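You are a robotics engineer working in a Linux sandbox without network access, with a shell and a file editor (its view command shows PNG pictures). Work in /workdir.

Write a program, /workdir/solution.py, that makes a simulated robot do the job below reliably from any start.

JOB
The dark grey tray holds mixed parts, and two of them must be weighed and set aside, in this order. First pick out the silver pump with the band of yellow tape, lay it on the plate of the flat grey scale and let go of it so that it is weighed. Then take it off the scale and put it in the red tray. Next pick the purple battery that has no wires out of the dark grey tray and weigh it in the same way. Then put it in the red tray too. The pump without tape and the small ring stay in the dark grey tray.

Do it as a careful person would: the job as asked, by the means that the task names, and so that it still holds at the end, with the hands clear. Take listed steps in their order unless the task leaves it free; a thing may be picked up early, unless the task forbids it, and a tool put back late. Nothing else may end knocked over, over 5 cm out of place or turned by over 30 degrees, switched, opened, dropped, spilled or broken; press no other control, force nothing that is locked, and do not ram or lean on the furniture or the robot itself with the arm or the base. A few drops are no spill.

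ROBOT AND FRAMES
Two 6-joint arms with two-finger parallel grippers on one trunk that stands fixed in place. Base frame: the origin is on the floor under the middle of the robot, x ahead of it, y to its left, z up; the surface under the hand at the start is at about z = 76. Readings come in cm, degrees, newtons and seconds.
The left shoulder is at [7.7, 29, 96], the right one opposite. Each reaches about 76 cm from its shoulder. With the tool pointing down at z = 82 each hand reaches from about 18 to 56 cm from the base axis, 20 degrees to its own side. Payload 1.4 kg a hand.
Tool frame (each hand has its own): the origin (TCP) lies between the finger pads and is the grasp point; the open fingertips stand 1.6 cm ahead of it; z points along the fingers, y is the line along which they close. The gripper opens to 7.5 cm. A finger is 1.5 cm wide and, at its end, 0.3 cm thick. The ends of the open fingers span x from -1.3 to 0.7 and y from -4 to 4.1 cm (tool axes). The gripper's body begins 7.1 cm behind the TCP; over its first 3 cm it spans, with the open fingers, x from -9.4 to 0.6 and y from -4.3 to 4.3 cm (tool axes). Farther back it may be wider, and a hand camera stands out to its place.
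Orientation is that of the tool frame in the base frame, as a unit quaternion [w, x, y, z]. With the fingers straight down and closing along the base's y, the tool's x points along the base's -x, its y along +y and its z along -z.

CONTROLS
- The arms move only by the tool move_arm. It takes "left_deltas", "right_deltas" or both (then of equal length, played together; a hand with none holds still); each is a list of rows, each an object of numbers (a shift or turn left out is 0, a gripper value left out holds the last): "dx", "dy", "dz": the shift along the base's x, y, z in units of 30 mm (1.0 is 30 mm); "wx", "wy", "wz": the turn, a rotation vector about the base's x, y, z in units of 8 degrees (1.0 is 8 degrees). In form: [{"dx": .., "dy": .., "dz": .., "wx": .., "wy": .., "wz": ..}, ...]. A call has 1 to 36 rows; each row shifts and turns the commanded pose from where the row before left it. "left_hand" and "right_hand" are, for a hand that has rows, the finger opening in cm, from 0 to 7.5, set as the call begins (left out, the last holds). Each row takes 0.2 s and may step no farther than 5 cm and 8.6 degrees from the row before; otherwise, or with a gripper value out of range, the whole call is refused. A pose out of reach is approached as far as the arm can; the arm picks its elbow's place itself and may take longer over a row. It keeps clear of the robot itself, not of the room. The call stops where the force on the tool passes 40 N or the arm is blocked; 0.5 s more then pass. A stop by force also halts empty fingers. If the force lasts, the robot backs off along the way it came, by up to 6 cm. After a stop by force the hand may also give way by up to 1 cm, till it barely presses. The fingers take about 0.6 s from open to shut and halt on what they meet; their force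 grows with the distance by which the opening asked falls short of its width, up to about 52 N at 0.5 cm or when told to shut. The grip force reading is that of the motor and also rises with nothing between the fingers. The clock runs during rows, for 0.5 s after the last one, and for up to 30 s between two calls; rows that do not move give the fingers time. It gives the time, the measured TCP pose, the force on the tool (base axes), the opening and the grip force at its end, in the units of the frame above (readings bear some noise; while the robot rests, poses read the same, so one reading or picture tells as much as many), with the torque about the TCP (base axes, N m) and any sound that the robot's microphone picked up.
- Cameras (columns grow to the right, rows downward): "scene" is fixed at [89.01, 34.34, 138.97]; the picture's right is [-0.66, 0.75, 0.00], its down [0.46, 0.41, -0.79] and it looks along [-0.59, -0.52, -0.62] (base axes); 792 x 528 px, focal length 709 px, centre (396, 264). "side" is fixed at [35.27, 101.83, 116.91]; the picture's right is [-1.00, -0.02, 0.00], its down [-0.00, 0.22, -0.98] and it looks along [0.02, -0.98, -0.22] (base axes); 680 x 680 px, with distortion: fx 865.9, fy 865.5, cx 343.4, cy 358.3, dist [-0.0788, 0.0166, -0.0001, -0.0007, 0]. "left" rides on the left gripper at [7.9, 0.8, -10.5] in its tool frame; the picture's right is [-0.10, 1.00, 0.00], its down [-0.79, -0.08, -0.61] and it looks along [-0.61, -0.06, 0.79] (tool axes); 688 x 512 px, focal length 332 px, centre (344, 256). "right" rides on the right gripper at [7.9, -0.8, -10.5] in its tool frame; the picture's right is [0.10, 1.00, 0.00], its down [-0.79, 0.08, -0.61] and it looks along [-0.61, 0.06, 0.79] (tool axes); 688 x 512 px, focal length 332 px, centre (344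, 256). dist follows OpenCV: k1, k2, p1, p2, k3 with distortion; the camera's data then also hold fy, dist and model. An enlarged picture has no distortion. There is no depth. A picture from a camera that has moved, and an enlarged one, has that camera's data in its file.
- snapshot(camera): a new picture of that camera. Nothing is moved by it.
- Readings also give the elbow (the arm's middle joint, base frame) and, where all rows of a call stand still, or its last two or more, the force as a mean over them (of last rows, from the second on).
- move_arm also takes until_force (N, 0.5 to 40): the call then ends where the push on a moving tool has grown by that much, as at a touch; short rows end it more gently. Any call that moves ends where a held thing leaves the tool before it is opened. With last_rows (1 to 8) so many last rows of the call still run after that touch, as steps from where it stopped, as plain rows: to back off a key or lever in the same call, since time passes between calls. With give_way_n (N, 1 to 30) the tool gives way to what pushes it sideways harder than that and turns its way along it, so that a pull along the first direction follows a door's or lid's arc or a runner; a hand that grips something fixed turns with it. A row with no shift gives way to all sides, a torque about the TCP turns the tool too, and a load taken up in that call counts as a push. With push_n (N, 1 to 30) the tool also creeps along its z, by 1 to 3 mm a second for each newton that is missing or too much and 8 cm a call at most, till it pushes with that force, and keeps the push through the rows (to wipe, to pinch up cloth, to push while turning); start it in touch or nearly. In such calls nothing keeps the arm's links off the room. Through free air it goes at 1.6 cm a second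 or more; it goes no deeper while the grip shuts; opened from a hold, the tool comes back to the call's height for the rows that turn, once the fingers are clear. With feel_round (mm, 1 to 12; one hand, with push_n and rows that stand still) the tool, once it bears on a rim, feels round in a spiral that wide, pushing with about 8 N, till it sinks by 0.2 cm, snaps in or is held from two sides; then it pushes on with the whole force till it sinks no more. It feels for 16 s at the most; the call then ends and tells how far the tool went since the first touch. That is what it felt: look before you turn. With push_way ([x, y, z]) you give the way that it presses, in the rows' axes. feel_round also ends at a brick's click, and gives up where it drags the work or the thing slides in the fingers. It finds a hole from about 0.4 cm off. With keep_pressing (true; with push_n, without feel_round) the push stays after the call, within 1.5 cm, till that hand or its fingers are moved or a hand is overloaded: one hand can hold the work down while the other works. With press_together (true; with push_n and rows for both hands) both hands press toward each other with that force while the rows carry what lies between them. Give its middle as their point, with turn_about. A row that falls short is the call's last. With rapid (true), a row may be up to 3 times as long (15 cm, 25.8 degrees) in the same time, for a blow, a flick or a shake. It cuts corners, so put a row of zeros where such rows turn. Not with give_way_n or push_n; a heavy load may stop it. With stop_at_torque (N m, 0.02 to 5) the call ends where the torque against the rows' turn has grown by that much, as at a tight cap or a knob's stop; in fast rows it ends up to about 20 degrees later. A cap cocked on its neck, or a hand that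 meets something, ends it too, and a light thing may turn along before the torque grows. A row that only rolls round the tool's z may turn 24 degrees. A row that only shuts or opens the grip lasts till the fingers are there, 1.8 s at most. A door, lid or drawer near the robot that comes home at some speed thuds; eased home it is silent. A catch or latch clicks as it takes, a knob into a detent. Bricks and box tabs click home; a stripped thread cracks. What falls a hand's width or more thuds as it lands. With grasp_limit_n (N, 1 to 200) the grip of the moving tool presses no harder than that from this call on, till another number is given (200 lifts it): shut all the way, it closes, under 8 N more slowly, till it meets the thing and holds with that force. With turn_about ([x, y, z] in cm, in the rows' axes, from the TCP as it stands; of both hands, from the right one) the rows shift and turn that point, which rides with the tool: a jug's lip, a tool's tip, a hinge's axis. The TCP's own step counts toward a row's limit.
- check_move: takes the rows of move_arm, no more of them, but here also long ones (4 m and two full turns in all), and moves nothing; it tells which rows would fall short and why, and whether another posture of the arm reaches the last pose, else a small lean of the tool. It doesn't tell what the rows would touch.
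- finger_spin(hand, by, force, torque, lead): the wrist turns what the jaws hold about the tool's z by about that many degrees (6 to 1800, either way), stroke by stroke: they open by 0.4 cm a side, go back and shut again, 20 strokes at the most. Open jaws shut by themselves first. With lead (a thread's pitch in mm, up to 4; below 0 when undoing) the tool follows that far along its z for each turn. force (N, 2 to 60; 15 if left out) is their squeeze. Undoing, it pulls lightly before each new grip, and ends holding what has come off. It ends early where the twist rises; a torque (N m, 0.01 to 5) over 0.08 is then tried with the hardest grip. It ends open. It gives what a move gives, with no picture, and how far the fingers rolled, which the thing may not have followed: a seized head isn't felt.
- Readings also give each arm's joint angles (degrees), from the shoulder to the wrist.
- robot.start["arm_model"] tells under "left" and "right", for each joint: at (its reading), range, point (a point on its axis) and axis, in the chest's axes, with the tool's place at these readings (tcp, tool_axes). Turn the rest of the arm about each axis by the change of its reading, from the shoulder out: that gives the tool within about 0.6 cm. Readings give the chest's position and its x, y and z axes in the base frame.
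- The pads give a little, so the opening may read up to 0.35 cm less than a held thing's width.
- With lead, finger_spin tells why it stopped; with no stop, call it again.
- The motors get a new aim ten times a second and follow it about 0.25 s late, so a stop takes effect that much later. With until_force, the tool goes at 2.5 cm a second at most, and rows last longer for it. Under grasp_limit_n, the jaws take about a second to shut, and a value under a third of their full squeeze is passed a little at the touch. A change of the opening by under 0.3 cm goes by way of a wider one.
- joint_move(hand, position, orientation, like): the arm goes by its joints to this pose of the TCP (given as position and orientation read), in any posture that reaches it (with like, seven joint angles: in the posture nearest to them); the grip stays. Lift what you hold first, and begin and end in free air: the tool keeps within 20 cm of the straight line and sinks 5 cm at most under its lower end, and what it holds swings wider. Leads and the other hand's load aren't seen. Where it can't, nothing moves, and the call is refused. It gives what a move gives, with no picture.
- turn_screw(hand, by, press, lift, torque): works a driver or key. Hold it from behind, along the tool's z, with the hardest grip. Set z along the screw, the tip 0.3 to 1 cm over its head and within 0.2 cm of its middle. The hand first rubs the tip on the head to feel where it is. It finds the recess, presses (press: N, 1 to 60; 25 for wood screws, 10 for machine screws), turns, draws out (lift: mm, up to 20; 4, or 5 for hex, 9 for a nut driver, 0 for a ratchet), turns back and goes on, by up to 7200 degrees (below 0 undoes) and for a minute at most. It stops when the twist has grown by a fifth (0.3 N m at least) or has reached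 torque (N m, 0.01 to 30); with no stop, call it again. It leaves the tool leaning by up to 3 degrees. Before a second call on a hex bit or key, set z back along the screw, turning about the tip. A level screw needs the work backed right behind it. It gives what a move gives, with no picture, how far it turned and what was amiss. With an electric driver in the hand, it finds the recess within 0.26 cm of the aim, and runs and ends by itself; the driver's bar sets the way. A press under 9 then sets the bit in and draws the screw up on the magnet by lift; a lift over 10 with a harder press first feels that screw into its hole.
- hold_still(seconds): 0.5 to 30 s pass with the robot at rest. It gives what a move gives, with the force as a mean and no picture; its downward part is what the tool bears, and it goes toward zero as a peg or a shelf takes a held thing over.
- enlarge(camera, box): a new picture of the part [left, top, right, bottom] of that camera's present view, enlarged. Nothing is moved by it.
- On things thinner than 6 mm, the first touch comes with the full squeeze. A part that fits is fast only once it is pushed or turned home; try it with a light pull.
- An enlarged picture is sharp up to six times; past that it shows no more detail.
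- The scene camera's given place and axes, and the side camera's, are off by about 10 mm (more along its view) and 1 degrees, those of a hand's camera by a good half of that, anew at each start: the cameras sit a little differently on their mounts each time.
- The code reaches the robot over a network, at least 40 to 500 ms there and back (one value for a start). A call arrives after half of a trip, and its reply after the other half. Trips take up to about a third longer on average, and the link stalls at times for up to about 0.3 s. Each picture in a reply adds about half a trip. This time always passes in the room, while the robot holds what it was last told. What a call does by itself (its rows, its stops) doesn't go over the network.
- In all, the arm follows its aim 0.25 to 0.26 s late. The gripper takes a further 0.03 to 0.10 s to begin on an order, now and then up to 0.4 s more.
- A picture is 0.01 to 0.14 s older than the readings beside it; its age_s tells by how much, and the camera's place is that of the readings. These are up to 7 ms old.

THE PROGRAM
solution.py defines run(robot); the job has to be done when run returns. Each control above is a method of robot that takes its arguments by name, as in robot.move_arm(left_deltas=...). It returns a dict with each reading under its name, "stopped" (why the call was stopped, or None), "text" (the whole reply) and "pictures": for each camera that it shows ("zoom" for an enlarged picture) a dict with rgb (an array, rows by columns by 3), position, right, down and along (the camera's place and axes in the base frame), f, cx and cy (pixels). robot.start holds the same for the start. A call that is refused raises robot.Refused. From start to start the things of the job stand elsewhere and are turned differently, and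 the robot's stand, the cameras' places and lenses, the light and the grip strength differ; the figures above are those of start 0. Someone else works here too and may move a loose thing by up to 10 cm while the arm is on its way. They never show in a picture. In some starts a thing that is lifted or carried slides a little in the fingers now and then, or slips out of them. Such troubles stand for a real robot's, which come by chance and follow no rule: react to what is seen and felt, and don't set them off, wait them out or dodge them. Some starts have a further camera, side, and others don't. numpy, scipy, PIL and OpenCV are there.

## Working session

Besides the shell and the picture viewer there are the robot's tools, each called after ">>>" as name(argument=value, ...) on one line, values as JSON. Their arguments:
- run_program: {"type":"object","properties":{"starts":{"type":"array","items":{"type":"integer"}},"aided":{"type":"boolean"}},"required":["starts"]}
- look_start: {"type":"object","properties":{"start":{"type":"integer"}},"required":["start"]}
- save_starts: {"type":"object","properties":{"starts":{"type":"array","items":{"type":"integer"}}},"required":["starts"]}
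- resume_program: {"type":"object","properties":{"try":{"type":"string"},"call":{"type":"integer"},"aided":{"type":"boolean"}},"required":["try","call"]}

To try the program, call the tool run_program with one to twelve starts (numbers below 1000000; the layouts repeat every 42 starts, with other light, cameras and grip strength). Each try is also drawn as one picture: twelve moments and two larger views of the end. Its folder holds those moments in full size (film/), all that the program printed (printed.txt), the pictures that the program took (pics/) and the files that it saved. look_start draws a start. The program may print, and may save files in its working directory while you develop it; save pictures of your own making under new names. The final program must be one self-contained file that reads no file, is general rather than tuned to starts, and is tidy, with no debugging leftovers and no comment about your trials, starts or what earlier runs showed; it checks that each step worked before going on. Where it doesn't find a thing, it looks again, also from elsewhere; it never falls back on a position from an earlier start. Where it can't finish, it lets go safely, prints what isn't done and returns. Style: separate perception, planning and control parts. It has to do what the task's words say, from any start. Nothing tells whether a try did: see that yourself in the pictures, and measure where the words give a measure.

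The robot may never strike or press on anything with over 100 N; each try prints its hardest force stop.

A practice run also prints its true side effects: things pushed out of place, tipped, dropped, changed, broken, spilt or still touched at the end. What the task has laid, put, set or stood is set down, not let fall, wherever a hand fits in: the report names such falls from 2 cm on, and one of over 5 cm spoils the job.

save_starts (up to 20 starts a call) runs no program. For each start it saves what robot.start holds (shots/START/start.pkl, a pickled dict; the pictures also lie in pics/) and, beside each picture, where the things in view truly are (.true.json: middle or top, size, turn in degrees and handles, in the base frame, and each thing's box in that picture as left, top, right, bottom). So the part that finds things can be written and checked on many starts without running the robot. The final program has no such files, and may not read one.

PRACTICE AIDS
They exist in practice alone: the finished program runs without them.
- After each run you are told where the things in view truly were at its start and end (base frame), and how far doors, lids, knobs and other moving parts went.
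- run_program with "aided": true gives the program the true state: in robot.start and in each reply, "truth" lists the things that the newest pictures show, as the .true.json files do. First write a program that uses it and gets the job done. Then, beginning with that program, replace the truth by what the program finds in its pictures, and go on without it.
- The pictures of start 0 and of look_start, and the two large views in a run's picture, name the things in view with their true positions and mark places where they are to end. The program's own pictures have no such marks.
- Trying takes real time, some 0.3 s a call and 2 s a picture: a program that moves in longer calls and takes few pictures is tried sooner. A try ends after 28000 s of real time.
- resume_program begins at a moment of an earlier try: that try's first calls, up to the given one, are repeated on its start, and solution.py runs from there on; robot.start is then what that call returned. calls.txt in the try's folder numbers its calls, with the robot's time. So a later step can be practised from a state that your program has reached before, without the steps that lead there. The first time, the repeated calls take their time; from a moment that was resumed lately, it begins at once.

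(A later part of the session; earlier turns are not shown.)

```bash
cd /workdir; ls; ls dev runs 2>/dev/null | head -80; wc -l src/*.py
```

```text
dev
pics
runs
shots
solution.py
src
src_v1
src_v2
src_v3
start0
dev:
base0.py
bp.py
build.py
cl.py
cm.py
common.py
ed.py
ex1.py
ex2.py
fing.log
fing.py
fr.py
gp.py
jm.py
jm2.py
ns.py
ov.py
p0.py
p1.py
rp.py
sb.py
seg.sh
sk.py
sol.py
t1.py
t2.py
t3.py
t4.py
t5.py
t6.py
tl.sh

runs:
003_start0
004_start0
004_start13
004_start17
004_start7
005_start14
005_start2
006_start0
006_start2
007_start0
007_start1
007_start10
007_start2
007_start3
007_start7
008_start10
009_start10
010_start1
010_start12
010_start16
010_start21
010_start4
010_start5
010_start7
010_start8
011_start5
012_start5
013_start0
013_start3
014_start1
014_start16
014_start5
014_start7
015_start11
015_start12
015_start14
015_start19
015_start2
015_start3
015_start6
015_start9
016_start11
016_start3
017_start3
017_start7
017_start9
  124 src/10_geometry.py
  173 src/20_shapes.py
  422 src/30_perception.py
  298 src/40_planning.py
  463 src/50_control.py
  102 src/devlog.py
 1582 total
```

```bash
cd /workdir; cat src/10_geometry.py src/20_shapes.py
```

```text
"""Weighs the taped pump and then the bare battery, and sets each aside in the red tray.

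Perception fits known shapes to the edges and colours in the hand cameras' pictures. Each fit also tells
how far the hand truly is from where its motors say. Planning chooses the hand, the grasp and the spot to
lay the part on, by reach and clearance. Control moves in short, checked steps and starts a step anew
when a part has been moved or has slipped. Lengths are in cm and angles in degrees.
"""
from collections import namedtuple
from functools import cached_property

import cv2
import numpy as np
from numpy.linalg import inv, norm
from scipy.spatial import cKDTree
from scipy.spatial.transform import Rotation

# ======================================================================================================
# Geometry
# ======================================================================================================

UP = np.array([0.0, 0.0, 1.0])


def turn(vector):
    """Rotation matrix (or a stack of them) for a rotation vector."""
    vector = np.asarray(vector, float)
    return Rotation.from_rotvec(vector.reshape(-1, 3), degrees=True).as_matrix().reshape(vector.shape + (3,))


def turn_vector(matrix):
    return Rotation.from_matrix(matrix.reshape(-1, 3, 3)).as_rotvec(degrees=True).reshape(matrix.shape[:-1])


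def unit(vector):
    return vector / np.maximum(norm(vector, axis=-1, keepdims=True), 1e-9)


def ramp(value, low, high):
    return np.clip((value - low) / (high - low), 0, 1)


def grid(*axes):
    """All combinations of the given values, one to a row."""
    return np.stack(np.meshgrid(*axes, indexing='ij'), -1).reshape(-1, len(axes)).astype(float)


def pose(rotation=np.eye(3), position=(0, 0, 0)):
    """Homogeneous transform (or a stack of them)."""
    rotation, position = np.asarray(rotation, float), np.asarray(position, float)
    result = np.zeros(np.broadcast_shapes(rotation.shape[:-2], position.shape[:-1]) + (4, 4))
    result[..., :3, :3], result[..., :3, 3], result[..., 3, 3] = rotation, position, 1
    return result


def spin(axis, angle):
    """Transform that turns about axis 0, 1 or 2."""
    return pose(turn(np.multiply.outer(angle, np.eye(3)[axis])))


def flat_pose(x, y, z, yaw):
    return pose(position=np.stack(np.broadcast_arrays(x, y, z), -1)) @ spin(2, yaw)


def levelled(transform, z):
    """The pose at height z with the same heading, but neither pitch nor roll."""
    return flat_pose(*transform[:2, 3], z, np.degrees(np.arctan2(transform[1, 0], transform[0, 0])))


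def shifted(transform, shift):
    return pose(position=shift) @ transform


def corrected(transform, error):
    """The transform shifted by error[:3] and turned about its own origin by error[3:], in base axes."""
    return pose(turn(error[..., 3:]) @ transform[..., :3, :3], transform[..., :3, 3] + error[..., :3])


def difference(target, start):
    """The shift and the turn that take one pose to another, as `corrected` uses them."""
    rotation = target[..., :3, :3] @ np.swapaxes(start[..., :3, :3], -1, -2)
    return np.concatenate([target[..., :3, 3] - start[..., :3, 3], turn_vector(rotation)], -1)


def apart(one, other):
    """Distance and angle between two poses."""
    change = difference(one, other)
    return norm(change[:3]), norm(change[3:])


def apply(transform, points):
    return points @ np.swapaxes(transform[..., :3, :3], -1, -2) + transform[..., None, :3, 3]


def trace(corners, step):
    """An outline: evenly spaced points along a polyline, each followed by its direction."""
    corners = np.asarray(corners, float)
    run = np.r_[0, np.cumsum(norm(np.diff(corners, axis=0), axis=1))]
    count = max(2, int(run[-1] / step))
    at = (np.arange(count) + 0.5) * run[-1] / count
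    piece = np.searchsorted(run, at) - 1
    along = unit(corners[piece + 1] - corners[piece])
    return np.c_[corners[piece] + along * (at - run[piece])[:, None], along]


def rounded_box(half, radius, z, step=0.5, grow=0.0):
    """Counterclockwise outline of a level rectangle with round corners."""
    corners = [[sx * (half[0] - radius) + (radius + grow) * np.cos(angle),
                sy * (half[1] - radius) + (radius + grow) * np.sin(angle), z]
               for k, (sx, sy) in enumerate([(1, 1), (-1, 1), (-1, -1), (1, -1)])
               for angle in np.radians(90 * k + np.linspace(0, 90, 7))]
    return trace(corners + corners[:1], step)


def facing(outline, eye):
    """How squarely the wall under each point of a counterclockwise outline faces the eye."""
    return (unit(eye - outline[:, :3]) * np.cross(outline[:, 3:], UP)).sum(1)


def signed_distance(*beyond):
    """Signed distance to a solid, from how far a point lies beyond its faces in square directions."""
    beyond = np.stack(np.broadcast_arrays(*beyond))
    return np.sqrt((np.maximum(beyond, 0) ** 2).sum(0)) + np.minimum(beyond.max(0), 0)


# ======================================================================================================
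# Shapes of the things and of the gripper
# ======================================================================================================

BENCH_Z = 76.0
FINGERTIP = 1.6
CAMERA_IN_TOOL = np.array([[7.9, 0.0, -10.5]])
CAMERA_RADIUS = 2.0
WIDE_OPEN = 7.5
EMPTY_WIDTH = 0.35
# Sections of a finger: z, the x of its back and front edges, and its thickness (tool frame).
FINGER = np.array([(1.6, -0.8, 0.6, 0.3), (-1.2, -3.0, 0.65, 0.72), (-4.9, -6.0, 0.65, 2.35)])


class Bench:
    """The work surface. Like the trays and the scale, it can hold a part."""
    name, floor = 'bench', 0.0
    place = pose(position=[0, 0, BENCH_Z])


class Tray:
    """An open box. Its frame lies in the middle of its foot, with x along its length."""
    half, radius, wall, height, floor = np.array([7.5, 5.75]), 0.8, 0.3, 4.0, 0.3
    viewing_distance = 24.0

    def __init__(self, name, colour):
        self.name, self.colour, self.place = name, colour, None
        self.ground = 'green' if colour == 'grey' else 'not red'
        self.body = 'not green' if colour == 'grey' else 'red'

    def ring(self, grow, z=height, step=0.5):
        return rounded_box(self.half, self.radius, z, step, grow)

    def outline(self, eye):
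        foot = self.ring(0, 0, 0.8)
        return np.vstack([self.ring(0), self.ring(-self.wall), foot[facing(foot, eye) > 0.12]])

    def probes(self, eye):
        """Points on both sides of the silhouette, with the colours they should have."""
        outside = self.ring(0.17, step=0.8)
        return [(self.ring(-0.15, step=0.8)[:, :3], self.body), (outside[facing(outside, eye) < 0, :3], self.ground)]

    def signature(self, eye):
        """Points well inside and well outside, with the colours they should have."""
        outside = self.ring(1.2, step=2.5)
        return [(grid(np.linspace(-6, 6, 5), np.linspace(-4.4, 4.4, 4), [self.height]), self.colour),
                (outside[facing(outside, eye) < 0, :3], self.ground)]

    def distance(self, points, from_inside):
        beyond = np.abs(points[..., :2]) - self.half
        if from_inside:
            return signed_distance(-beyond.max(-1) - self.wall, points[..., 2] - self.height)
        return signed_distance(beyond[..., 0], beyond[..., 1], points[..., 2] - self.height)

    def bears(self, part):
        """Whether the part lies inside, below the rim."""
        axis = apply(part.local, part.axis_points())
        return (np.abs(axis[:, :2]) < self.half).all() and axis[:, 2].max() < self.height


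class Scale:
    """A flat plate. Its frame lies in the middle of its foot, with x pointing away from the display."""
    name, half, radius, height, floor = 'scale', np.array([10.98, 8.47]), 1.8, 1.8, 1.8
    plate_middle, plate_half = np.array([1.8, 0.0]), np.array([7.0, 7.3])
    button = np.array([-8.6, -5.5, 2.0])
    viewing_distance = 30.0

    def __init__(self):
        self.place = None

    def ring(self, grow, step=0.5):
        return rounded_box(self.half, self.radius, self.height - 0.1, step, grow)

    def outline(self, eye):
        return self.ring(0)

    def probes(self, eye):
        return [(self.ring(-0.25, 1)[:, :3], 'not green'), (self.ring(0.25, 1)[:, :3], 'not pale')]

    def signature(self, eye):
        return [(grid(np.linspace(-9, 9, 5), np.linspace(-7, 7, 4), [self.height]), 'pale'),
                (self.ring(1.5, 3)[:, :3], 'not pale')]

    def distance(self, points, from_inside):
        beyond = np.abs(points[..., :2]) - self.half
        return signed_distance(beyond[..., 0], beyond[..., 1], points[..., 2] - self.height)

    def bears(self, part):
        """Whether the part lies wholly on the plate."""
        return (np.abs(apply(part.local, part.axis_points())[:, :2] - self.plate_middle) < self.plate_half - 0.5).all()


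class Part:
    """A cylinder with a coloured stretch, and perhaps a nozzle. Its frame lies in the cylinder's middle,
    with x along its axis. Its place is kept relative to whatever it lies in or on."""

    def __init__(self, name, colour, radius, half, bevel, coloured, seams=(), nozzle=0.0):
        self.name, self.colour, self.radius, self.half, self.bevel = name, colour, radius, half, bevel
        self.coloured, self.seams, self.nozzle = coloured, seams, nozzle
        self.holder = self.local = None

    @property
    def place(self):
        return self.holder.place @ self.local

    def skin(self, xs, angles, grow=0.0):
        """Surface points; angle 0 is the side towards z."""
        x, angle = grid(xs, np.radians(angles)).T
        return np.c_[x, (self.radius + grow) * np.sin(angle), (self.radius + grow) * np.cos(angle)]

    def outline(self, eye):
        """The edges that an eye on the z side sees."""
        edges = [trace(self.skin([0.15 - self.half, self.half - 0.15], [angle]), 0.2) for angle in (-82, 82)]
        edges += [trace(self.skin([x], np.linspace(-60, 60, 9), -0.02), 0.25) for x in self.seams]
        for end in (-1, 1):
            if end * eye[0] - self.half > 0.3 * eye[2] and not (end > 0 and self.nozzle):
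                edges.append(trace(self.skin([end * self.half], np.linspace(0, 360, 25), -self.bevel), 0.2))
            else:
                edges.append(trace(self.skin([end * (self.half - self.bevel / 2)], np.linspace(-60, 60, 9), -0.05), 0.15))
        return np.vstack(edges)

    def probes(self):
        """Points that should have the part's colour, and points round them that should not."""
        low, high = self.coloured
        stretch = np.linspace(low + 0.2, high - 0.2, 7)
        around = [self.skin(stretch, [-85, 85], 0.2), self.skin([high + 0.3, high + 0.7], [-40, 0, 40])]
        if low > -self.half:
            around.append(self.skin([low - 0.3], [-40, 0, 40]))
        on = self.skin(stretch, [-55, -35, -12, 12, 35, 55])
        return [(on, self.colour), (np.vstack(around), 'not ' + self.colour)]

    def lumps(self):
        """Convex pieces that cover the part, as corner points."""
        ring = np.arange(0, 360, 45)
        pieces = [self.skin([-self.half - 0.1, self.half + 0.1], ring, 0.05)]
        return pieces + ([self.skin([self.half, self.half + self.nozzle], ring, -0.25)] if self.nozzle else [])

    def axis_points(self):
        return grid(np.linspace(0.5 * self.radius - self.half, self.half + self.nozzle - self.radius, 6), [0], [0])

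    def distance(self, points):
        along = np.maximum(-self.half - points[..., 0], points[..., 0] - self.half - self.nozzle)
        return signed_distance(along, norm(points[..., 1:], axis=-1) - self.radius)


def finger_outline(opening):
    """The fingers' edges as the hand's camera sees them."""
    edges = [([(0.6, 0.25, 1.5), (0.64, 0.71, -1.22), (0.65, 1.54, -3.2)], 0.2),
             ([(0.57, 0.08, 1.55), (0.57, 0.24, 1.55)], 0.03),
             ([(0.45, 0.02, 1.6), (-0.55, 0.02, 1.6)], 0.15),
             ([(-1.56, 0.09, 1.0), (-3.99, 0.09, -2.8)], 0.25)]
    return np.vstack([trace((np.array(corners) + [0, opening / 2, 0]) * [1, side, 1], step)
                      for corners, step in edges for side in (1, -1)])


def gripper_lumps(opening):
    """Convex pieces that cover the gripper, as corner points in the tool frame."""
    sections = [grid([back, front], [0, thick], [z]) for z, back, front, thick in FINGER]
    pieces = [np.vstack(sections[:2]), np.vstack(sections[1:]), grid([0.7, -9.4], [0, 2.6], [-4.9, -7.1])]
    half = max(4.4, opening / 2 + 2.6)
    return ([(piece + [0, opening / 2, 0]) * [1, side, 1] for piece in pieces for side in (1, -1)]
            + [grid([0.7, -9.4], [-half, half], [-5.6, -9])])


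def finger_skin(side):
    """Points on the outer face of a finger whose inner face lies at y = 0."""
    points = []
    for z in (1.6, 0.8, 0, -0.8, -1.6, -2.2, -2.9, -3.8, -4.9):
        back, front, thick = [np.interp(-z, -FINGER[:, 0], FINGER[:, k]) for k in (1, 2, 3)]
        points += [(x, side * thick, z) for x in np.linspace(back, front, 4)]
    return np.array(points + [(-9.4, side * 2.4, -4.9)])
```

```bash
cd /workdir; cat src/40_planning.py
```

```text
# ======================================================================================================
# Planning
# ======================================================================================================

DOWN = pose(np.diag([-1.0, 1.0, -1.0]))
BEAM_FRONT, BEAM_TOP = 16.5, 89.5
STRAIGHTEST_ELBOW = 24.0
# How far each joint trails its command, where that is regular enough to be made up for.
JOINT_PLAY = np.array([0.15, 0.72, 0.0, 0.0, 0.2, 0.2])
JOINT_SAG = np.array([0.0, 0.1, 0.0, 0.0, 0.0, 0.0])
FINGER_GAPS = np.array([0.12, 0.27, 0.42, 0.57, 0.75])
PITCHES = np.arange(0, 36, 5)

Grasp = namedtuple('Grasp', 'hand hold approach opening')


class Arm:
    """The kinematics of one arm: a turning base, three pitch joints and a two-joint wrist."""

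    def __init__(self, model, chest):
        moving = [k for k, (low, high) in enumerate(model['range']) if high > low]
        self.low, self.high = np.array(model['range'])[moving].T
        self.low[2] = STRAIGHTEST_ELBOW
        self.rest = np.array(model['at'])[moving]
        self.points = points = apply(chest, np.array(model['point'])[moving])
        self.axes = axes = unit(np.array(model['axis'])[moving] @ chest[:3, :3].T)
        self.rest_tool = tool = chest @ pose(np.transpose(model['tool_axes']), model['tcp'])
        wrist = points[5] + axes[5] * ((points[4] - points[5]) @ axes[5])
        self.base, self.wrist_in_tool = points[0], apply(inv(tool), wrist[None])[0]
        outward = unit((wrist - self.base) * [1, 1, 0])
        across, plane = np.cross(UP, outward), outward + 1j * UP
        hinge = np.cross(tool[:3, 2], across)
        chain = (np.vstack([points[1:4], wrist]) - self.base) @ plane
        self.shoulder, self.links = chain[0], np.diff(chain)
        self.hand_link = self.links[2] / (hinge @ plane)
        self.signs = np.sign([axes[0, 2], *(axes[1:4] @ -across), axes[4] @ hinge, axes[5] @ tool[:3, 2]])
        self.rest_angles = self._angles(tool)

    def _angles(self, tools):
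        """Angles between the links. Places in the arm's upright plane are complex numbers."""
        wrist = tools[..., :3, :3] @ self.wrist_in_tool + tools[..., :3, 3] - self.base
        outward = unit(wrist * [1, 1, 0])
        across, plane = np.cross(UP, outward), outward + 1j * UP
        hinge = unit(np.cross(tools[..., :3, 2], across))
        hand = self.hand_link * (hinge * plane).sum(-1)
        span = (wrist * plane).sum(-1) - hand - self.shoulder
        upper, fore, length = abs(self.links[0]), abs(self.links[1]), abs(span)
        cosine = (upper ** 2 + length ** 2 - fore ** 2) / (2 * upper * length)
        upper_way = np.angle(span) + np.arccos(np.clip(cosine, -1, 1))
        fore_way = np.angle(span - upper * np.exp(1j * upper_way))
        return np.degrees(np.stack([
            np.arctan2(outward[..., 1], outward[..., 0]), upper_way, fore_way - upper_way, np.angle(hand) - fore_way,
            np.arcsin(np.clip((tools[..., :3, 2] * across).sum(-1), -1, 1)),
            np.arctan2((tools[..., :3, 1] * hinge).sum(-1), -(tools[..., :3, 0] * hinge).sum(-1))], -1))

    def joints(self, tools):
        return self.rest + self.signs * (self._angles(tools) - self.rest_angles)

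    def tools(self, joints):
        result = self.rest_tool
        for k in reversed(range(len(self.axes))):
            about = pose(turn(np.multiply.outer(joints[..., k] - self.rest[k], self.axes[k])), self.points[k])
            result = about @ pose(position=-self.points[k]) @ result
        return result

    def strain(self, tools):
        """A cost that is 0 well within reach and infinite out of it."""
        joints = self.joints(tools)
        margin = np.minimum(joints - self.low, self.high - joints)
        return np.where(margin.min(-1) < 8, np.inf, (ramp(-margin, -28, -8) ** 2).sum(-1))

    def drawn_in(self, tools):
        """The poses, moved towards the base wherever they would stretch the arm too far."""
        for _ in range(12):
            far = self.joints(tools)[:, 2:3] < STRAIGHTEST_ELBOW
            tools = shifted(tools, 0.25 * far * unit((self.base - tools[:, :3, 3]) * [1, 1, 0]))
        return tools

    def taut(self, command, reading, step):
        """The command that takes up the joints' play for a step from the reading, without moving the tool yet."""
        commanded, here, there = self.joints(np.stack([command, reading, corrected(reading, step)]))
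        way = np.sign(there - here)
        play = np.maximum(way * (here + way * JOINT_PLAY - JOINT_SAG - commanded), 0)
        taken_up = way * np.minimum(play, 2 * JOINT_PLAY) * ramp(np.abs(there - here), 0.04, 0.2)
        return corrected(command, difference(self.tools(commanded + taken_up), self.tools(commanded)))

    def raised(self, command, height):
        """The command raised by the shoulder alone, so that no other joint makes the tool dip first."""
        joints = self.joints(command)
        change = difference(self.tools(joints + np.eye(6)[1]), self.tools(joints))
        return corrected(command, change * height / change[2])

    def path(self, start, end, level, stride):
        """Poses from start to end along a straight line of the joints, arching up to the given level."""
        ends = np.clip(self.joints(np.stack([start, end])), self.low, self.high)
        share = np.linspace(0, 1, 200)[:, None]
        line = self.tools(ends[0] + share * (ends[1] - ends[0]))
        line = corrected(line, (1 - share) * difference(start, line[0]) + share * difference(end, line[-1]))
        run = np.r_[0, np.cumsum(norm(np.diff(line[:, :2, 3], axis=0), axis=1))]
        arch = np.minimum(start[2, 3] + 2 * run, end[2, 3] + 2 * (run[-1] - run))
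        line[:, 2, 3] = np.maximum(np.linspace(start[2, 3], end[2, 3], len(line)), np.minimum(arch, level))
        steps = difference(line[1:], line[:-1])
        effort = np.r_[0, np.cumsum(np.maximum(norm(steps[:, :3], axis=1), norm(steps[:, 3:], axis=1) / 2.2))]
        count = int(effort[-1] / stride) + 1
        return [*line[np.searchsorted(effort, effort[-1] * np.arange(1, count) / count)], end]


def pinch(clearance, enough):
    """A cost that grows as a clearance shrinks."""
    return 2.5 * np.maximum(enough - clearance, 0) ** 2


def touch(clearance, enough):
    """As `pinch`, with more where something would be touched."""
    return pinch(clearance, enough) + 3 * ramp(-clearance, -0.25, 0)


def body_cost(tools):
    """The cost of the camera or the gripper's body coming near the bench or the robot's own beam."""
    camera = apply(tools, CAMERA_IN_TOOL)[..., 0, :]
    body = apply(tools, grid([0.6, -9.4], [-5, 5], [-6]))
    lowest = np.minimum(camera[..., 2] - CAMERA_RADIUS, body[..., 2].min(-1)) - BENCH_Z
    off_beam = signed_distance(camera[..., 0] - BEAM_FRONT, camera[..., 2] - BEAM_TOP) - CAMERA_RADIUS
    return np.where((off_beam < 1) | (lowest < 3), np.inf, 0.1 * pinch(lowest, 6) + 0.1 * pinch(off_beam, 4))


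def sight_cost(tools, part):
    """The cost of a tray's wall hiding the part from the hand's camera."""
    if not isinstance(part.holder, Tray):
        return 0.0
    tray, middle = part.holder, part.local[:3, 3]
    sight = apply(inv(tray.place) @ tools, CAMERA_IN_TOOL)[:, 0] - middle
    at_rim = middle + sight * (tray.height - middle[2]) / np.maximum(sight[:, 2:], 0.5)
    return ramp((np.abs(at_rim[:, :2]) - tray.half).max(1), -0.5, 2.5)


def clutter_distance(points, holder, clutter):
    """How near the low ones among some points come to the clutter in or on a holder, seen from above."""
    if not len(clutter):
        return 3.0
    local = apply(inv(holder.place), points)
    near = cKDTree(clutter).query(local[..., :2], distance_upper_bound=3)[0]
    return np.where(local[..., 2] < holder.floor + 2.6, near, 3).min(-1)


def lift_way(tool):
    """The step that raises the tool by 1 cm without moving it across its fingers."""
    way = UP - tool[2, 1] * tool[:3, 1]
    return way / way[2]


def hold_poses(part, flip, offset, pitch, roll=0.0):
    """Tool poses in a lying part's frame, with the fingers as deep as they can go at that roll, clear of the floor."""
    pitched, rolled = np.radians(pitch), np.radians(np.abs(roll))
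    depth = (0.2 * part.radius + 0.33 - (part.radius + 0.4) * np.sin(rolled)) / np.cos(rolled)
    beyond = (depth - FINGER[0, 2] * np.sin(pitched)) / np.cos(pitched)
    return flat_pose(offset, 0, 0, flip) @ spin(1, -pitch) @ DOWN @ flat_pose(0, 0, beyond - FINGERTIP, 0)


class Planner:
    """Chooses views, grasps and spots by their cost in reach and clearance."""

    def __init__(self, hands, scene):
        self.hands, self.scene = hands, scene

    def view(self, point, distance, side, in_use):
        """The hand and the tool pose for a steep look at a point, preferably from `side` degrees round."""
        pitch, swing, above, stretch = grid(np.arange(-15, 41, 5), np.arange(-60, 61, 20), [8, 13, 18], [1, 1.15, 1.3]).T
        sight = np.c_[0 * above, -np.sin(np.radians(above)), np.cos(np.radians(above))]
        choices = []
        for hand in self.hands:
            bearing = np.degrees(np.arctan2(*(point - hand.arm.base)[1::-1]))
            tools = shifted(spin(2, bearing + swing) @ spin(1, -pitch) @ DOWN, point)
            tools = tools @ pose(position=-apply(hand.eye.mount, (distance * stretch)[:, None] * sight))
            ray = unit(point - apply(tools, CAMERA_IN_TOOL)[:, 0])
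            cost = (hand.strain(tools) + 6 * (1 + ray[:, 2]) + (stretch - 1) + 0.01 * np.abs(above - 18)
                    + 0.01 * np.abs(swing - side) + 0.4 * (hand is not in_use)
                    + np.where(tools[:, 2, 3] < BENCH_Z + 10.5, np.inf, 0))
            if hand.load or not in_use.load:
                choices.append((cost.min(), hand, tools[cost.argmin()]))
        cost, hand, tool = min(choices, key=lambda choice: choice[0])
        return (hand, tool) if np.isfinite(cost) else (None, None)

    def clearance(self, points, part, holder):
        """How far points lie from everything but the part itself."""
        distances = [each.distance(apply(inv(each.place), points), each is holder) for each in self.scene.fixtures
                     if each.place is not None and (each is not holder or isinstance(each, Tray))]
        distances += [other.distance(apply(inv(other.place), points)) for other in self.scene.parts
                      if other is not part and other.holder is holder]
        return np.min(distances + [np.full(points.shape[:-1], 9.0)], 0)

    def finger_costs(self, tools, part, holder, gaps, clutter=()):
        """The cost of each finger standing open by each of the gaps, by finger and gap."""
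        costs = []
        for side in (1, -1):
            for gap in gaps:
                points = apply(tools, finger_skin(side) + [0, side * (part.radius + gap), 0])
                cost = touch(self.clearance(points, part, holder).min(-1), 0.75) + 0.55 * pinch(gap, 0.7)
                costs.append(cost + 0.7 * touch(clutter_distance(points, holder, clutter), 0.8))
        return np.reshape(costs, (2, len(gaps)) + tools.shape[:-2])

    def widest_opening(self, tool, part):
        """How far the fingers can open round a part before they come near something else."""
        room = min(self.clearance(apply(tool, finger_skin(side) + [0, side * part.radius, 0]), part, part.holder).min()
                   for side in (1, -1))
        return 2 * (part.radius + np.clip(0.6 * room, 0, 1.5))

    def spots(self, part, goal):
        """The places where the part can lie on the goal, and their costs."""
        x, y, yaw = grid(np.arange(-4.8, 4.9, 1.2), np.arange(-4.8, 4.9, 1.2), np.arange(0, 360, 15)).T
        middle = goal.plate_middle if isinstance(goal, Scale) else np.zeros(2)
        local = flat_pose(middle[0] + x, middle[1] + y, goal.floor + part.radius, yaw)
        ends = apply(local, part.axis_points())
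        if isinstance(goal, Scale):
            margin = (goal.plate_half - np.abs(ends[..., :2] - middle)).min((1, 2)) - part.radius
            cost = np.where(margin < 1.6 * part.radius, np.inf, 0.05 * pinch(margin, 4))
        else:
            margin = self.clearance(apply(goal.place, ends), part, goal).min(1) - part.radius
            cost = np.where(margin < 0.5, np.inf, 0.25 * pinch(margin, 1.8))
            if part is not self.scene.parts[-1]:
                cost = cost + 0.3 * (1 - ramp(np.abs(ends[..., 1].mean(1)), 0, 1.2)) + 0.2 * np.abs(local[:, 1, 0])
        return goal.place @ local[np.isfinite(cost)], cost[np.isfinite(cost)]

    def layings(self, hand, part, goal, hold, spots):
        """The tool poses that lay a held part on the spots with some roll, and their costs, by spot and roll."""
        rolls = np.array([0, -8, 8, -16, 16])
        tools = spots[:, None] @ spin(0, rolls) @ hold
        cost = np.maximum(hand.strain(tools), hand.strain(shifted(tools, 6 * UP))) + (rolls / 16) ** 2 * 0.7
        if isinstance(goal, Tray):
            near = np.isfinite(cost)
            cost[near] += self.finger_costs(tools[near], part, goal, [0.3]).sum((0, 1))
        return tools, cost

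    def later_costs(self, part, goal, spots):
        """For each spot on the scale, the cost of going on from there to the red tray."""
        least = np.full(len(spots), 9.0)
        if goal is self.scene.scale:
            last_spots, last_costs = self.spots(part, self.scene.target)
            for hand in self.hands:
                for flip, pitch in grid([0, 180], PITCHES[1::2]):
                    hold = hold_poses(part, flip, 0, pitch)
                    onward = self.layings(hand, part, self.scene.target, hold, last_spots)[1] + last_costs[:, None]
                    cost = np.maximum(hand.strain(spots @ hold), hand.strain(shifted(spots @ hold, 6 * UP)))
                    least = np.minimum(least, cost + 0.4 * (pitch / 35) ** 2 + onward.min(initial=np.inf))
        return least - least.min(initial=9.0)

    def grasp(self, part, goal, clutter):
        """The best grasp for taking the part to the goal, or None."""
        flip, pitch, offset, roll = grid([0, 180], PITCHES, 0.18 * part.half * np.arange(-4, 5), np.arange(-15, 16, 5)).T
        holds = hold_poses(part, flip, offset, pitch, roll)
        tools = part.place @ spin(0, roll) @ holds
        fingers = self.finger_costs(tools, part, part.holder, FINGER_GAPS, clutter)
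        pairs = fingers[0][:, None] + fingers[1] + 1.5 * np.subtract.outer(FINGER_GAPS, FINGER_GAPS)[..., None] ** 2
        comfort = (pairs.min((0, 1)) + sight_cost(tools, part)
                   + 0.25 * offset ** 2 + 0.4 * (pitch / 35) ** 2 + 0.5 * (roll / 15) ** 2)
        care = 3 if part.holder is self.scene.source else 1
        spots, spot_costs = self.spots(part, goal)
        spot_costs = spot_costs + self.later_costs(part, goal, spots)
        choices = []
        for hand in self.hands:
            cost = care * (comfort + hand.strain(tools) / 2 + hand.strain(shifted(tools, 6 * UP)) / 2)
            for kind in grid([0, 180], PITCHES):
                alike = (flip == kind[0]) & (pitch == kind[1])
                if np.isfinite(cost[alike]).any():
                    onward = self.layings(hand, part, goal, hold_poses(part, kind[0], 0, kind[1]), spots)[1]
                    cost[alike] += (onward + spot_costs[:, None]).min(initial=np.inf)
            choices.append((cost.min(), hand, cost.argmin()))
        cost, hand, k = min(choices, key=lambda choice: choice[0])
        if not np.isfinite(cost):
            return None
        gaps = grid(FINGER_GAPS, FINGER_GAPS)[pairs[..., k].argmin()]
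        approach = spin(0, roll[k]) @ holds[k] @ flat_pose(0, (gaps[0] - gaps[1]) / 2, 0, 0)
        return Grasp(hand, holds[k], approach, 2 * part.radius + gaps.sum())

    def escape(self, tool, part, clutter):
        """The shift along a gripped part's axis that takes it clear of its neighbours before it is lifted."""
        steps = np.linspace(-1.6, 1.6, 9)
        shifts = np.outer(steps, unit(part.place[:3, 0] * [1, 1, 0]))
        skin = part.skin(np.linspace(-part.half, part.half + part.nozzle, 12), [-90, 0, 90])
        body = apply(shifted(part.place, shifts), skin)
        cost = (pinch(self.clearance(body, part, part.holder).min(-1), 1.0)
                + 0.5 * pinch(clutter_distance(body, part.holder, clutter), 2.4)
                + self.finger_costs(shifted(tool, shifts), part, part.holder, [0], clutter).sum((0, 1)))
        return shifts[np.argmin(cost + 0.1 * np.abs(steps))]

    def laying(self, hand, part, goal):
        """The part's pose in the goal's frame on laying it there, level if the arm allows it; or None."""
        spots, spot_costs = self.spots(part, goal)
        spot_costs = spot_costs + self.later_costs(part, goal, spots)
        for tilt in (0, 7, -7, 14, -14):
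            tilted = shifted(spots @ spin(1, tilt), part.half * abs(np.sin(np.radians(tilt))) * UP)
            tools, cost = self.layings(hand, part, goal, hand.hold, tilted)
            cost = cost + spot_costs[:, None] + 0.002 * norm(difference(tools, hand.place)[..., 3:], axis=-1)
            if np.isfinite(cost).any():
                return inv(goal.place) @ tools[np.unravel_index(cost.argmin(), cost.shape)] @ inv(hand.hold)
        return None
```

```bash
cd /workdir; cat src/50_control.py
```

```text
# ======================================================================================================
# Control
# ======================================================================================================

ROW_UNITS = np.array([3.0, 3.0, 3.0, 8.0, 8.0, 8.0])
MOST_ROWS = 36
TRAVEL_LEVEL = BENCH_Z + 10.5
CARRY_LEVEL = BENCH_Z + 6.5
GRIP_FORCE = 35.0
SETTLING_TIME = 2.5
ATTEMPTS = 10
SURVEY_POINTS = [(47, -24), (47, 8), (30, 34), (33, -32), (55, -34), (46, 30), (33, 0), (57, -4), (42, -44)]


class Setback(Exception):
    """A step didn't work, and may be tried anew."""


class Stuck(Exception):
    """The job can't go on."""


class Scene:
    """What is known about the things of the job."""

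    def __init__(self):
        self.source, self.scale, self.target = Tray('dark grey tray', 'grey'), Scale(), Tray('red tray', 'red')
        self.fixtures = [self.source, self.scale, self.target]
        self.parts = [Part('taped pump', 'yellow', 1.2, 3.04, 0.12, (-2.5, -0.28), (-2.5, -0.28, 2.16), 2.96),
                      Part('bare battery', 'purple', 0.72, 2.48, 0.06, (-2.48, 2.48))]


class Hand:
    """One arm with its gripper and camera. Targets are true poses; the eye tells how the readings differ."""

    def __init__(self, robot, name):
        self.robot, self.name = robot, name
        start = robot.start
        self.arm = Arm(start['arm_model'][name], pose(np.transpose(start['chest axes']), start['chest position']))
        self._note(start)
        self.command = self.read
        self.first_picture = Picture(start['pictures'][name])
        self.eye = Eye(self.read, self.first_picture)
        self.load = self.hold = None

    def _note(self, reply):
        w, x, y, z = reply[self.name + '_orientation']
        self.read = pose(Rotation.from_quat([x, y, z, w]).as_matrix(), reply[self.name + '_position'])
        self.width = reply[self.name + '_gripper_width']

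    @property
    def place(self):
        return corrected(self.read, self.eye.error)

    def aim(self, targets):
        """The readings that go with true poses."""
        return corrected(targets, -self.eye.error)

    def strain(self, targets):
        return self.arm.strain(self.aim(targets)) + body_cost(targets)

    def snapshot(self):
        return Picture(self.robot.snapshot(camera=self.name)['pictures'][self.name])

    def look(self):
        """A new picture, without the gripper and what it holds."""
        picture = self.eye.past_gripper(self.snapshot(), self.width)
        if self.load:
            return picture.masked(picture.cover(inv(self.hold @ self.eye.mount), self.load.lumps(), 8))
        return picture

    def follow(self, commands, opening=None, **options):
        """Plays commanded poses, one to a row."""
        if opening is not None:
            options[self.name + '_hand'] = float(min(opening, WIDE_OPEN))
        commands = np.array([self.command, *self.arm.drawn_in(np.array([*commands, commands[-1]]))])
        rows = [dict(zip(('dx', 'dy', 'dz', 'wx', 'wy', 'wz'), row.tolist()))
                for row in difference(commands[1:], commands[:-1]) / ROW_UNITS]
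        for first in range(0, len(rows), MOST_ROWS):
            reply = self.robot.move_arm(**{self.name + '_deltas': rows[first:first + MOST_ROWS]}, **options)
            self._note(reply)
            if reply['stopped']:
                self.command = self.read
                raise Setback(reply['stopped'])
            if 'out of reach' in reply['text']:
                self.command = self.read
                raise Setback('the arm fell short')
        self.command = commands[-1]

    def travel(self, target, opening=None, level=TRAVEL_LEVEL):
        """A long move through free air."""
        self.follow(self.arm.path(self.command, self.aim(target), level, 2.2 if self.load else 3.2), opening)

    def nudge(self, target, stride=1.0):
        """A short, straight move by what still lacks, which makes up for the joints' sag and play."""
        change = difference(target, self.place)
        length = max(norm(change[:3]), norm(change[3:]) / 3)
        start = self.arm.taut(self.command, self.read, change / max(length, 1))
        self.follow(corrected(start, np.outer(np.linspace(0, 1, int(length / stride) + 2), change)))

    def sink(self, target, tolerance):
        """Goes down by ever smaller steps, since the joints move in jerks and must not overshoot."""
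        for _ in range(30):
            lack, across = (target - self.place)[:3, 3], target[:3, 1]
            if -lack[2] < tolerance:
                break
            if self.read[2, 3] - self.command[2, 3] > 2.2:
                raise Setback('the fingers met something')
            step = np.clip(0.45 * (-lack[2] - 0.15), 0.07, 0.6)
            self.follow([shifted(self.command, 0.35 * (lack @ across) * across - step * lift_way(target))])

    def lift_off(self):
        """Raises the tool just clear of the floor, without ever pressing on it."""
        height = self.place[2, 3] + 0.5
        for _ in range(10):
            self.follow([self.arm.raised(self.command, 0.35)])
            if self.place[2, 3] > height:
                break

    def rise(self, height):
        """Up till the TCP is this high. Open fingers first leave along their length."""
        if not self.load and self.place[2, 3] < height - 3:
            self.nudge(shifted(self.place, 2 * lift_way(self.place)), 0.5)
        if self.place[2, 3] < height - 0.5:
            self.nudge(shifted(self.place, (height - self.place[2, 3]) * UP))

    def touch_down(self, target):
        """Goes down till something holds the hand back, and eases off. Gives the height over the target."""
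        self.nudge(shifted(target, 0.4 * UP))
        free = self.read[2, 3] - self.command[2, 3]
        for _ in range(9):
            before = self.read[2, 3]
            self.follow([shifted(self.command, -0.3 * UP)])
            height, pressed = self.place[2, 3] - target[2, 3], self.read[2, 3] - self.command[2, 3] - free
            if before - self.read[2, 3] < 0.12 and pressed > 0.4 + ramp(height, 0.4, 0.9):
                self.follow([shifted(self.command, pressed * UP)])
                break
        return height

    def set_fingers(self, opening):
        self.follow([self.command] * 5, opening, grasp_limit_n=GRIP_FORCE)

    def underside(self):
        """The height of the lowest point of the part that is held."""
        return apply(self.place @ inv(self.hold), self.load.axis_points())[:, 2].min() - self.load.radius

    def park(self):
        side = np.sign(self.arm.base[1])
        self.travel(shifted(DOWN, [27, 41 * side, 98]), None if self.load else WIDE_OPEN)


class Job:
    """The steps of the job, each with its checks."""

    def __init__(self, robot):
        self.robot, self.scene = robot, Scene()
        self.hands = [Hand(robot, 'left'), Hand(robot, 'right')]
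        self.hand = self.hands[1]
        self.planner = Planner(self.hands, self.scene)
        self.open_steps = [(part, goal) for part in self.scene.parts for goal in (self.scene.scale, self.scene.target)]

    def work(self):
        self.get_ready()
        while self.open_steps:
            self.deliver(*self.open_steps[0])
            del self.open_steps[0]
        for part in self.scene.parts[:-1]:
            self.open_steps = [(part, self.scene.target)]
            if not self.rests_on(part, self.scene.target):
                self.deliver(part, self.scene.target)
            self.open_steps = []

    def use(self, hand):
        """Only one hand at a time is over the work."""
        if hand is not self.hand:
            self.hand.park()
            self.hand = hand

    # ---- looking ----

    def get_ready(self):
        """Moves both hands aside, calibrates their cameras and finds the trays and the scale."""
        for hand in self.hands:
            hand.park()
            pictures = [hand.first_picture, hand.snapshot()]
            hand.eye.calibrate(pictures)
            for picture in pictures:
                self.discover(hand.eye, hand.eye.past_gripper(picture, WIDE_OPEN))
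        for fixture in reversed(self.scene.fixtures):
            self.find(fixture)

    def discover(self, eye, picture):
        """Looks in a picture for the fixtures that haven't been seen yet."""
        for fixture in self.scene.fixtures:
            if fixture.place is None:
                eye.detect(picture, fixture)

    def look_at(self, point, distance, side=0):
        """A picture of a point on the bench, or None if no hand can take one."""
        hand, tool = self.planner.view(np.r_[point[:2], BENCH_Z + 1], distance, side, self.hand)
        if hand is None:
            return None
        self.use(hand)
        hand.travel(tool, None if hand.load else WIDE_OPEN)
        return hand.look()

    def inspect(self, fixture, side=0):
        """A picture with the fixture in its middle, or None if the fixture isn't about where it was."""
        for _ in range(3):
            before = fixture.place[:3, 3]
            picture = self.look_at(before, fixture.viewing_distance, side)
            if picture is None or not self.hand.eye.detect(picture, fixture):
                return None
            if norm(fixture.place[:3, 3] - before) < 4:
                return picture
        return None

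    def find(self, fixture, side=0):
        """Looks for a fixture where it was last seen, and then all over the bench; gives a near picture."""
        points = SURVEY_POINTS * 2
        if fixture.place is not None:
            for swing in (side, side + 40, side - 40):
                if picture := self.inspect(fixture, swing):
                    return picture
            points = [*(fixture.place[:2, 3] + grid([-7, 7], [-8, 8])), *points]
        for k, point in enumerate(points):
            picture = self.look_at(point, 37, side if k < len(SURVEY_POINTS) else side + 40)
            if picture and self.hand.eye.detect(picture, fixture) and (picture := self.inspect(fixture, side)):
                return picture
        raise Stuck(f'the {fixture.name} was not found')

    def look_over(self, holder, point, side):
        """A near picture of a fixture, or of a point on the bench."""
        if holder is not Bench:
            return self.find(holder, side)
        picture = self.look_at(point, Tray.viewing_distance, side)
        for fixture in self.scene.fixtures if picture else []:
            self.hand.eye.track(picture, fixture)
        return picture

    def locate(self, part):
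        """Looks for a part where it should be, then from other sides and round about; gives a near picture."""
        holder = part.holder or self.scene.source
        expected = (part if part.holder else holder).place[:2, 3]
        looks = [(holder, expected, side) for side in (0, 40, -40)]
        looks += [(Bench, expected + offset, 0) for offset in grid([-8, 8], [-9, 9])]
        looks += [(fixture, fixture.place[:2, 3], 0) for fixture in self.scene.fixtures]
        looks += [(Bench, point, 0) for point in SURVEY_POINTS]
        followed = []
        while looks:
            holder, point, side = looks.pop(0)
            picture = self.look_over(holder, point, side)
            sightings = self.hand.eye.detect_part(picture, part, self.scene.fixtures + [Bench]) if picture else []
            for each in sightings:
                if each.holder is holder and (holder is not Bench or norm(each.point - point) < 6):
                    part.holder, part.local = each.holder, each.local
                    return picture
            leads = [each for each in sightings if all(norm(each.point - old) > 3 for old in followed)]
            if leads:
                lead = min(leads, key=lambda each: norm(each.point - expected))
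                followed.append(lead.point)
                looks.insert(0, (lead.holder, lead.point, 0))
        raise Stuck(f'the {part.name} was not found')

    def rests_on(self, part, goal):
        """Whether the part is seen to lie still on the goal for a while, with the hands off it."""
        for _ in range(4):
            self.locate(part)
            if part.holder is not goal or not goal.bears(part):
                return False
            before = part.place[:3, 3]
            self.robot.hold_still(seconds=SETTLING_TIME)
            if self.hand.eye.track_part(self.hand.look(), part) and norm(part.place[:3, 3] - before) < 0.3:
                return True
        return False

    # ---- picking ----

    def deliver(self, part, goal):
        """Takes a part from wherever it lies and lays it on the goal, till it is seen to rest there."""
        for _ in range(ATTEMPTS):
            try:
                self.recover()
                stop = goal if self.hand.load else self.pick(part, goal)
                self.lay(part, stop)
                if self.rests_on(part, goal):
                    return
            except Setback as setback:
                print(f'Trying anew with the {part.name}: {setback}')
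        raise Stuck(f'the {part.name} could not be brought to the {goal.name}')

    def pick(self, part, goal):
        """Lifts the part. Gives where to take it: to the goal, or first to the scale if no grasp goes all the way."""
        picture = self.locate(part)
        clutter = self.hand.eye.clutter(picture, part)
        grasp = self.planner.grasp(part, goal, clutter)
        if grasp is None:
            goal = self.scene.scale
            grasp = self.planner.grasp(part, goal, clutter)
        if grasp is None:
            raise Setback('no grasp is within reach')
        self.use(grasp.hand)
        hand = self.hand
        self.approach(part, grasp)
        hand.sink(part.place @ grasp.approach, 0.08)
        hand.set_fingers(0)
        if not -0.5 < hand.width - 2 * part.radius < 0.35:
            hand.set_fingers(grasp.opening)
            raise Setback('the fingers missed it')
        hand.load, hand.hold = part, grasp.hold
        gripped, escape = hand.place, self.planner.escape(hand.place, part, clutter)
        hand.lift_off()
        hand.nudge(shifted(gripped, escape + 1.4 * UP), 0.4)
        self.lift()
        return goal

    def approach(self, part, grasp):
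        """Brings the open fingers down to just over the part, looking at it anew at every stage."""
        hand, holder = self.hand, part.holder
        rim = (holder.height - holder.floor) if isinstance(holder, Tray) else 2 * part.radius

        def target(height=None):
            tool = part.place @ grasp.approach
            return shifted(tool, (height or hand.place[2, 3] - tool[2, 3]) * lift_way(tool))

        def look(may_be_hidden=True):
            picture = hand.look()
            anchored = holder is not Bench and hand.eye.track(picture, holder)
            if not hand.eye.track_part(picture, part, anchored, may_be_hidden):
                raise Setback('it is not where it was')

        hand.travel(target(rim + 3.5), grasp.opening)
        look(may_be_hidden=False)
        for height, tolerance in ((rim + 0.8, 0.3), (1.8 * part.radius + 0.3, 0.16), (0.7, 0.12)):
            if height > 1:
                hand.nudge(target(height))
            else:
                hand.sink(target(height), 0.15)
            look()
            for _ in range(3):
                along, across = np.abs((inv(hand.place) @ target())[:2, 3])
                if across > tolerance or along > 3 * tolerance:
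                    hand.nudge(target())
                    look()

    def lift(self):
        """Raises the held part till all of it is above the trays' rims."""
        hand = self.hand
        hand.rise(CARRY_LEVEL + hand.place[2, 3] - hand.underside())
        self.check_load()
        hand.rise(CARRY_LEVEL + hand.place[2, 3] - hand.underside())

    def check_load(self):
        """Makes sure that the part is still held, and sees how it sits in the fingers."""
        hand = self.hand
        if hand.width < EMPTY_WIDTH:
            raise Setback('it slipped out')
        hand.hold = hand.eye.held_part(hand.snapshot(), hand.load, hand.hold)

    # ---- laying ----

    def carry(self, part, goal):
        """Takes the held part over a free spot of the goal. Gives that spot, in the goal's frame."""
        hand = self.hand
        for _ in range(4):
            spot = self.planner.laying(hand, part, goal)
            if spot is None:
                self.put_back()
                raise Setback(f'the {goal.name} is out of reach')
            above = shifted(goal.place @ spot @ hand.hold, (CARRY_LEVEL - BENCH_Z - goal.floor) * UP)
            hand.travel(above, level=above[2, 3])
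            self.check_load()
            picture = hand.look()
            if not hand.eye.track(picture, goal):
                self.find(goal)
            elif not any(self.has_moved(picture, other) for other in self.scene.parts
                         if other is not part and other.holder is goal):
                return spot
        raise Setback(f'the {goal.name} is not as it was')

    def has_moved(self, picture, part):
        """Whether the picture shows a part at another place in its holder; if so, that place is noted."""
        for each in self.hand.eye.detect_part(picture, part, [part.holder, Bench])[:1]:
            if each.holder is part.holder and norm(each.point - part.place[:2, 3]) > 0.8:
                part.local = each.local
                return True
        return False

    def lay(self, part, goal):
        hand, spot = self.hand, self.carry(part, goal)

        def target(height):
            return shifted(goal.place @ spot @ hand.hold, height * UP)

        for stage, height in enumerate((4.6, 2.0) if isinstance(goal, Tray) else (2.0,)):
            hand.nudge(target(height))
            self.check_load()
            if not hand.eye.track(hand.look(), goal) and stage == 0:
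                raise Setback(f'the {goal.name} is not where it was')
        if hand.touch_down(target(0)) > 1.2:
            raise Setback('it met something on the way down')
        self.release(goal)

    def put_back(self):
        """Lays the held part down where it was taken from."""
        hand, part = self.hand, self.hand.load
        tool = part.place @ hand.hold
        above = shifted(tool, (CARRY_LEVEL - BENCH_Z - part.holder.floor) * UP)
        hand.travel(above, level=above[2, 3])
        hand.nudge(shifted(tool, 2 * UP))
        hand.touch_down(tool)
        self.release(part.holder)

    def release(self, holder):
        """Opens the fingers a little, then as far as there is room, and leaves upward."""
        hand, part = self.hand, self.hand.load
        self.unload(holder)
        hand.set_fingers(2 * part.radius + 0.5)
        opening = self.planner.widest_opening(hand.place, part)
        if opening > hand.width + 0.35:
            hand.set_fingers(opening)
        hand.rise(TRAVEL_LEVEL)

    def unload(self, holder):
        """Notes that the part that was held now lies under the hand."""
        hand, part = self.hand, self.hand.load
        part.holder, hand.load = holder, None
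        part.local = levelled(inv(holder.place) @ hand.place @ inv(hand.hold), holder.floor + part.radius)

    def recover(self):
        """Brings the hand into free air, and notes where a part that slipped out has gone."""
        hand = self.hand
        if hand.load:
            hand.set_fingers(0)
            if hand.width < EMPTY_WIDTH:
                self.unload(Bench)
        if hand.load:
            self.lift()
        else:
            hand.rise(TRAVEL_LEVEL)

    def finish(self):
        """Sets down whatever is still held, takes the hand clear and tells what isn't done."""
        for _ in range(3):
            try:
                self.recover()
                if self.hand.load:
                    self.put_back()
                self.hand.park()
                break
            except (Setback, self.robot.Refused) as reason:
                print(f'Trouble on the way out: {reason}')
        for part, goal in self.open_steps:
            print(f'Not done: bringing the {part.name} to the {goal.name}.')


def run(robot):
    job = Job(robot)
    try:
        job.work()
    except (Stuck, Setback, robot.Refused) as reason:
        print(f'Stopping: {reason}')
    job.finish()
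```

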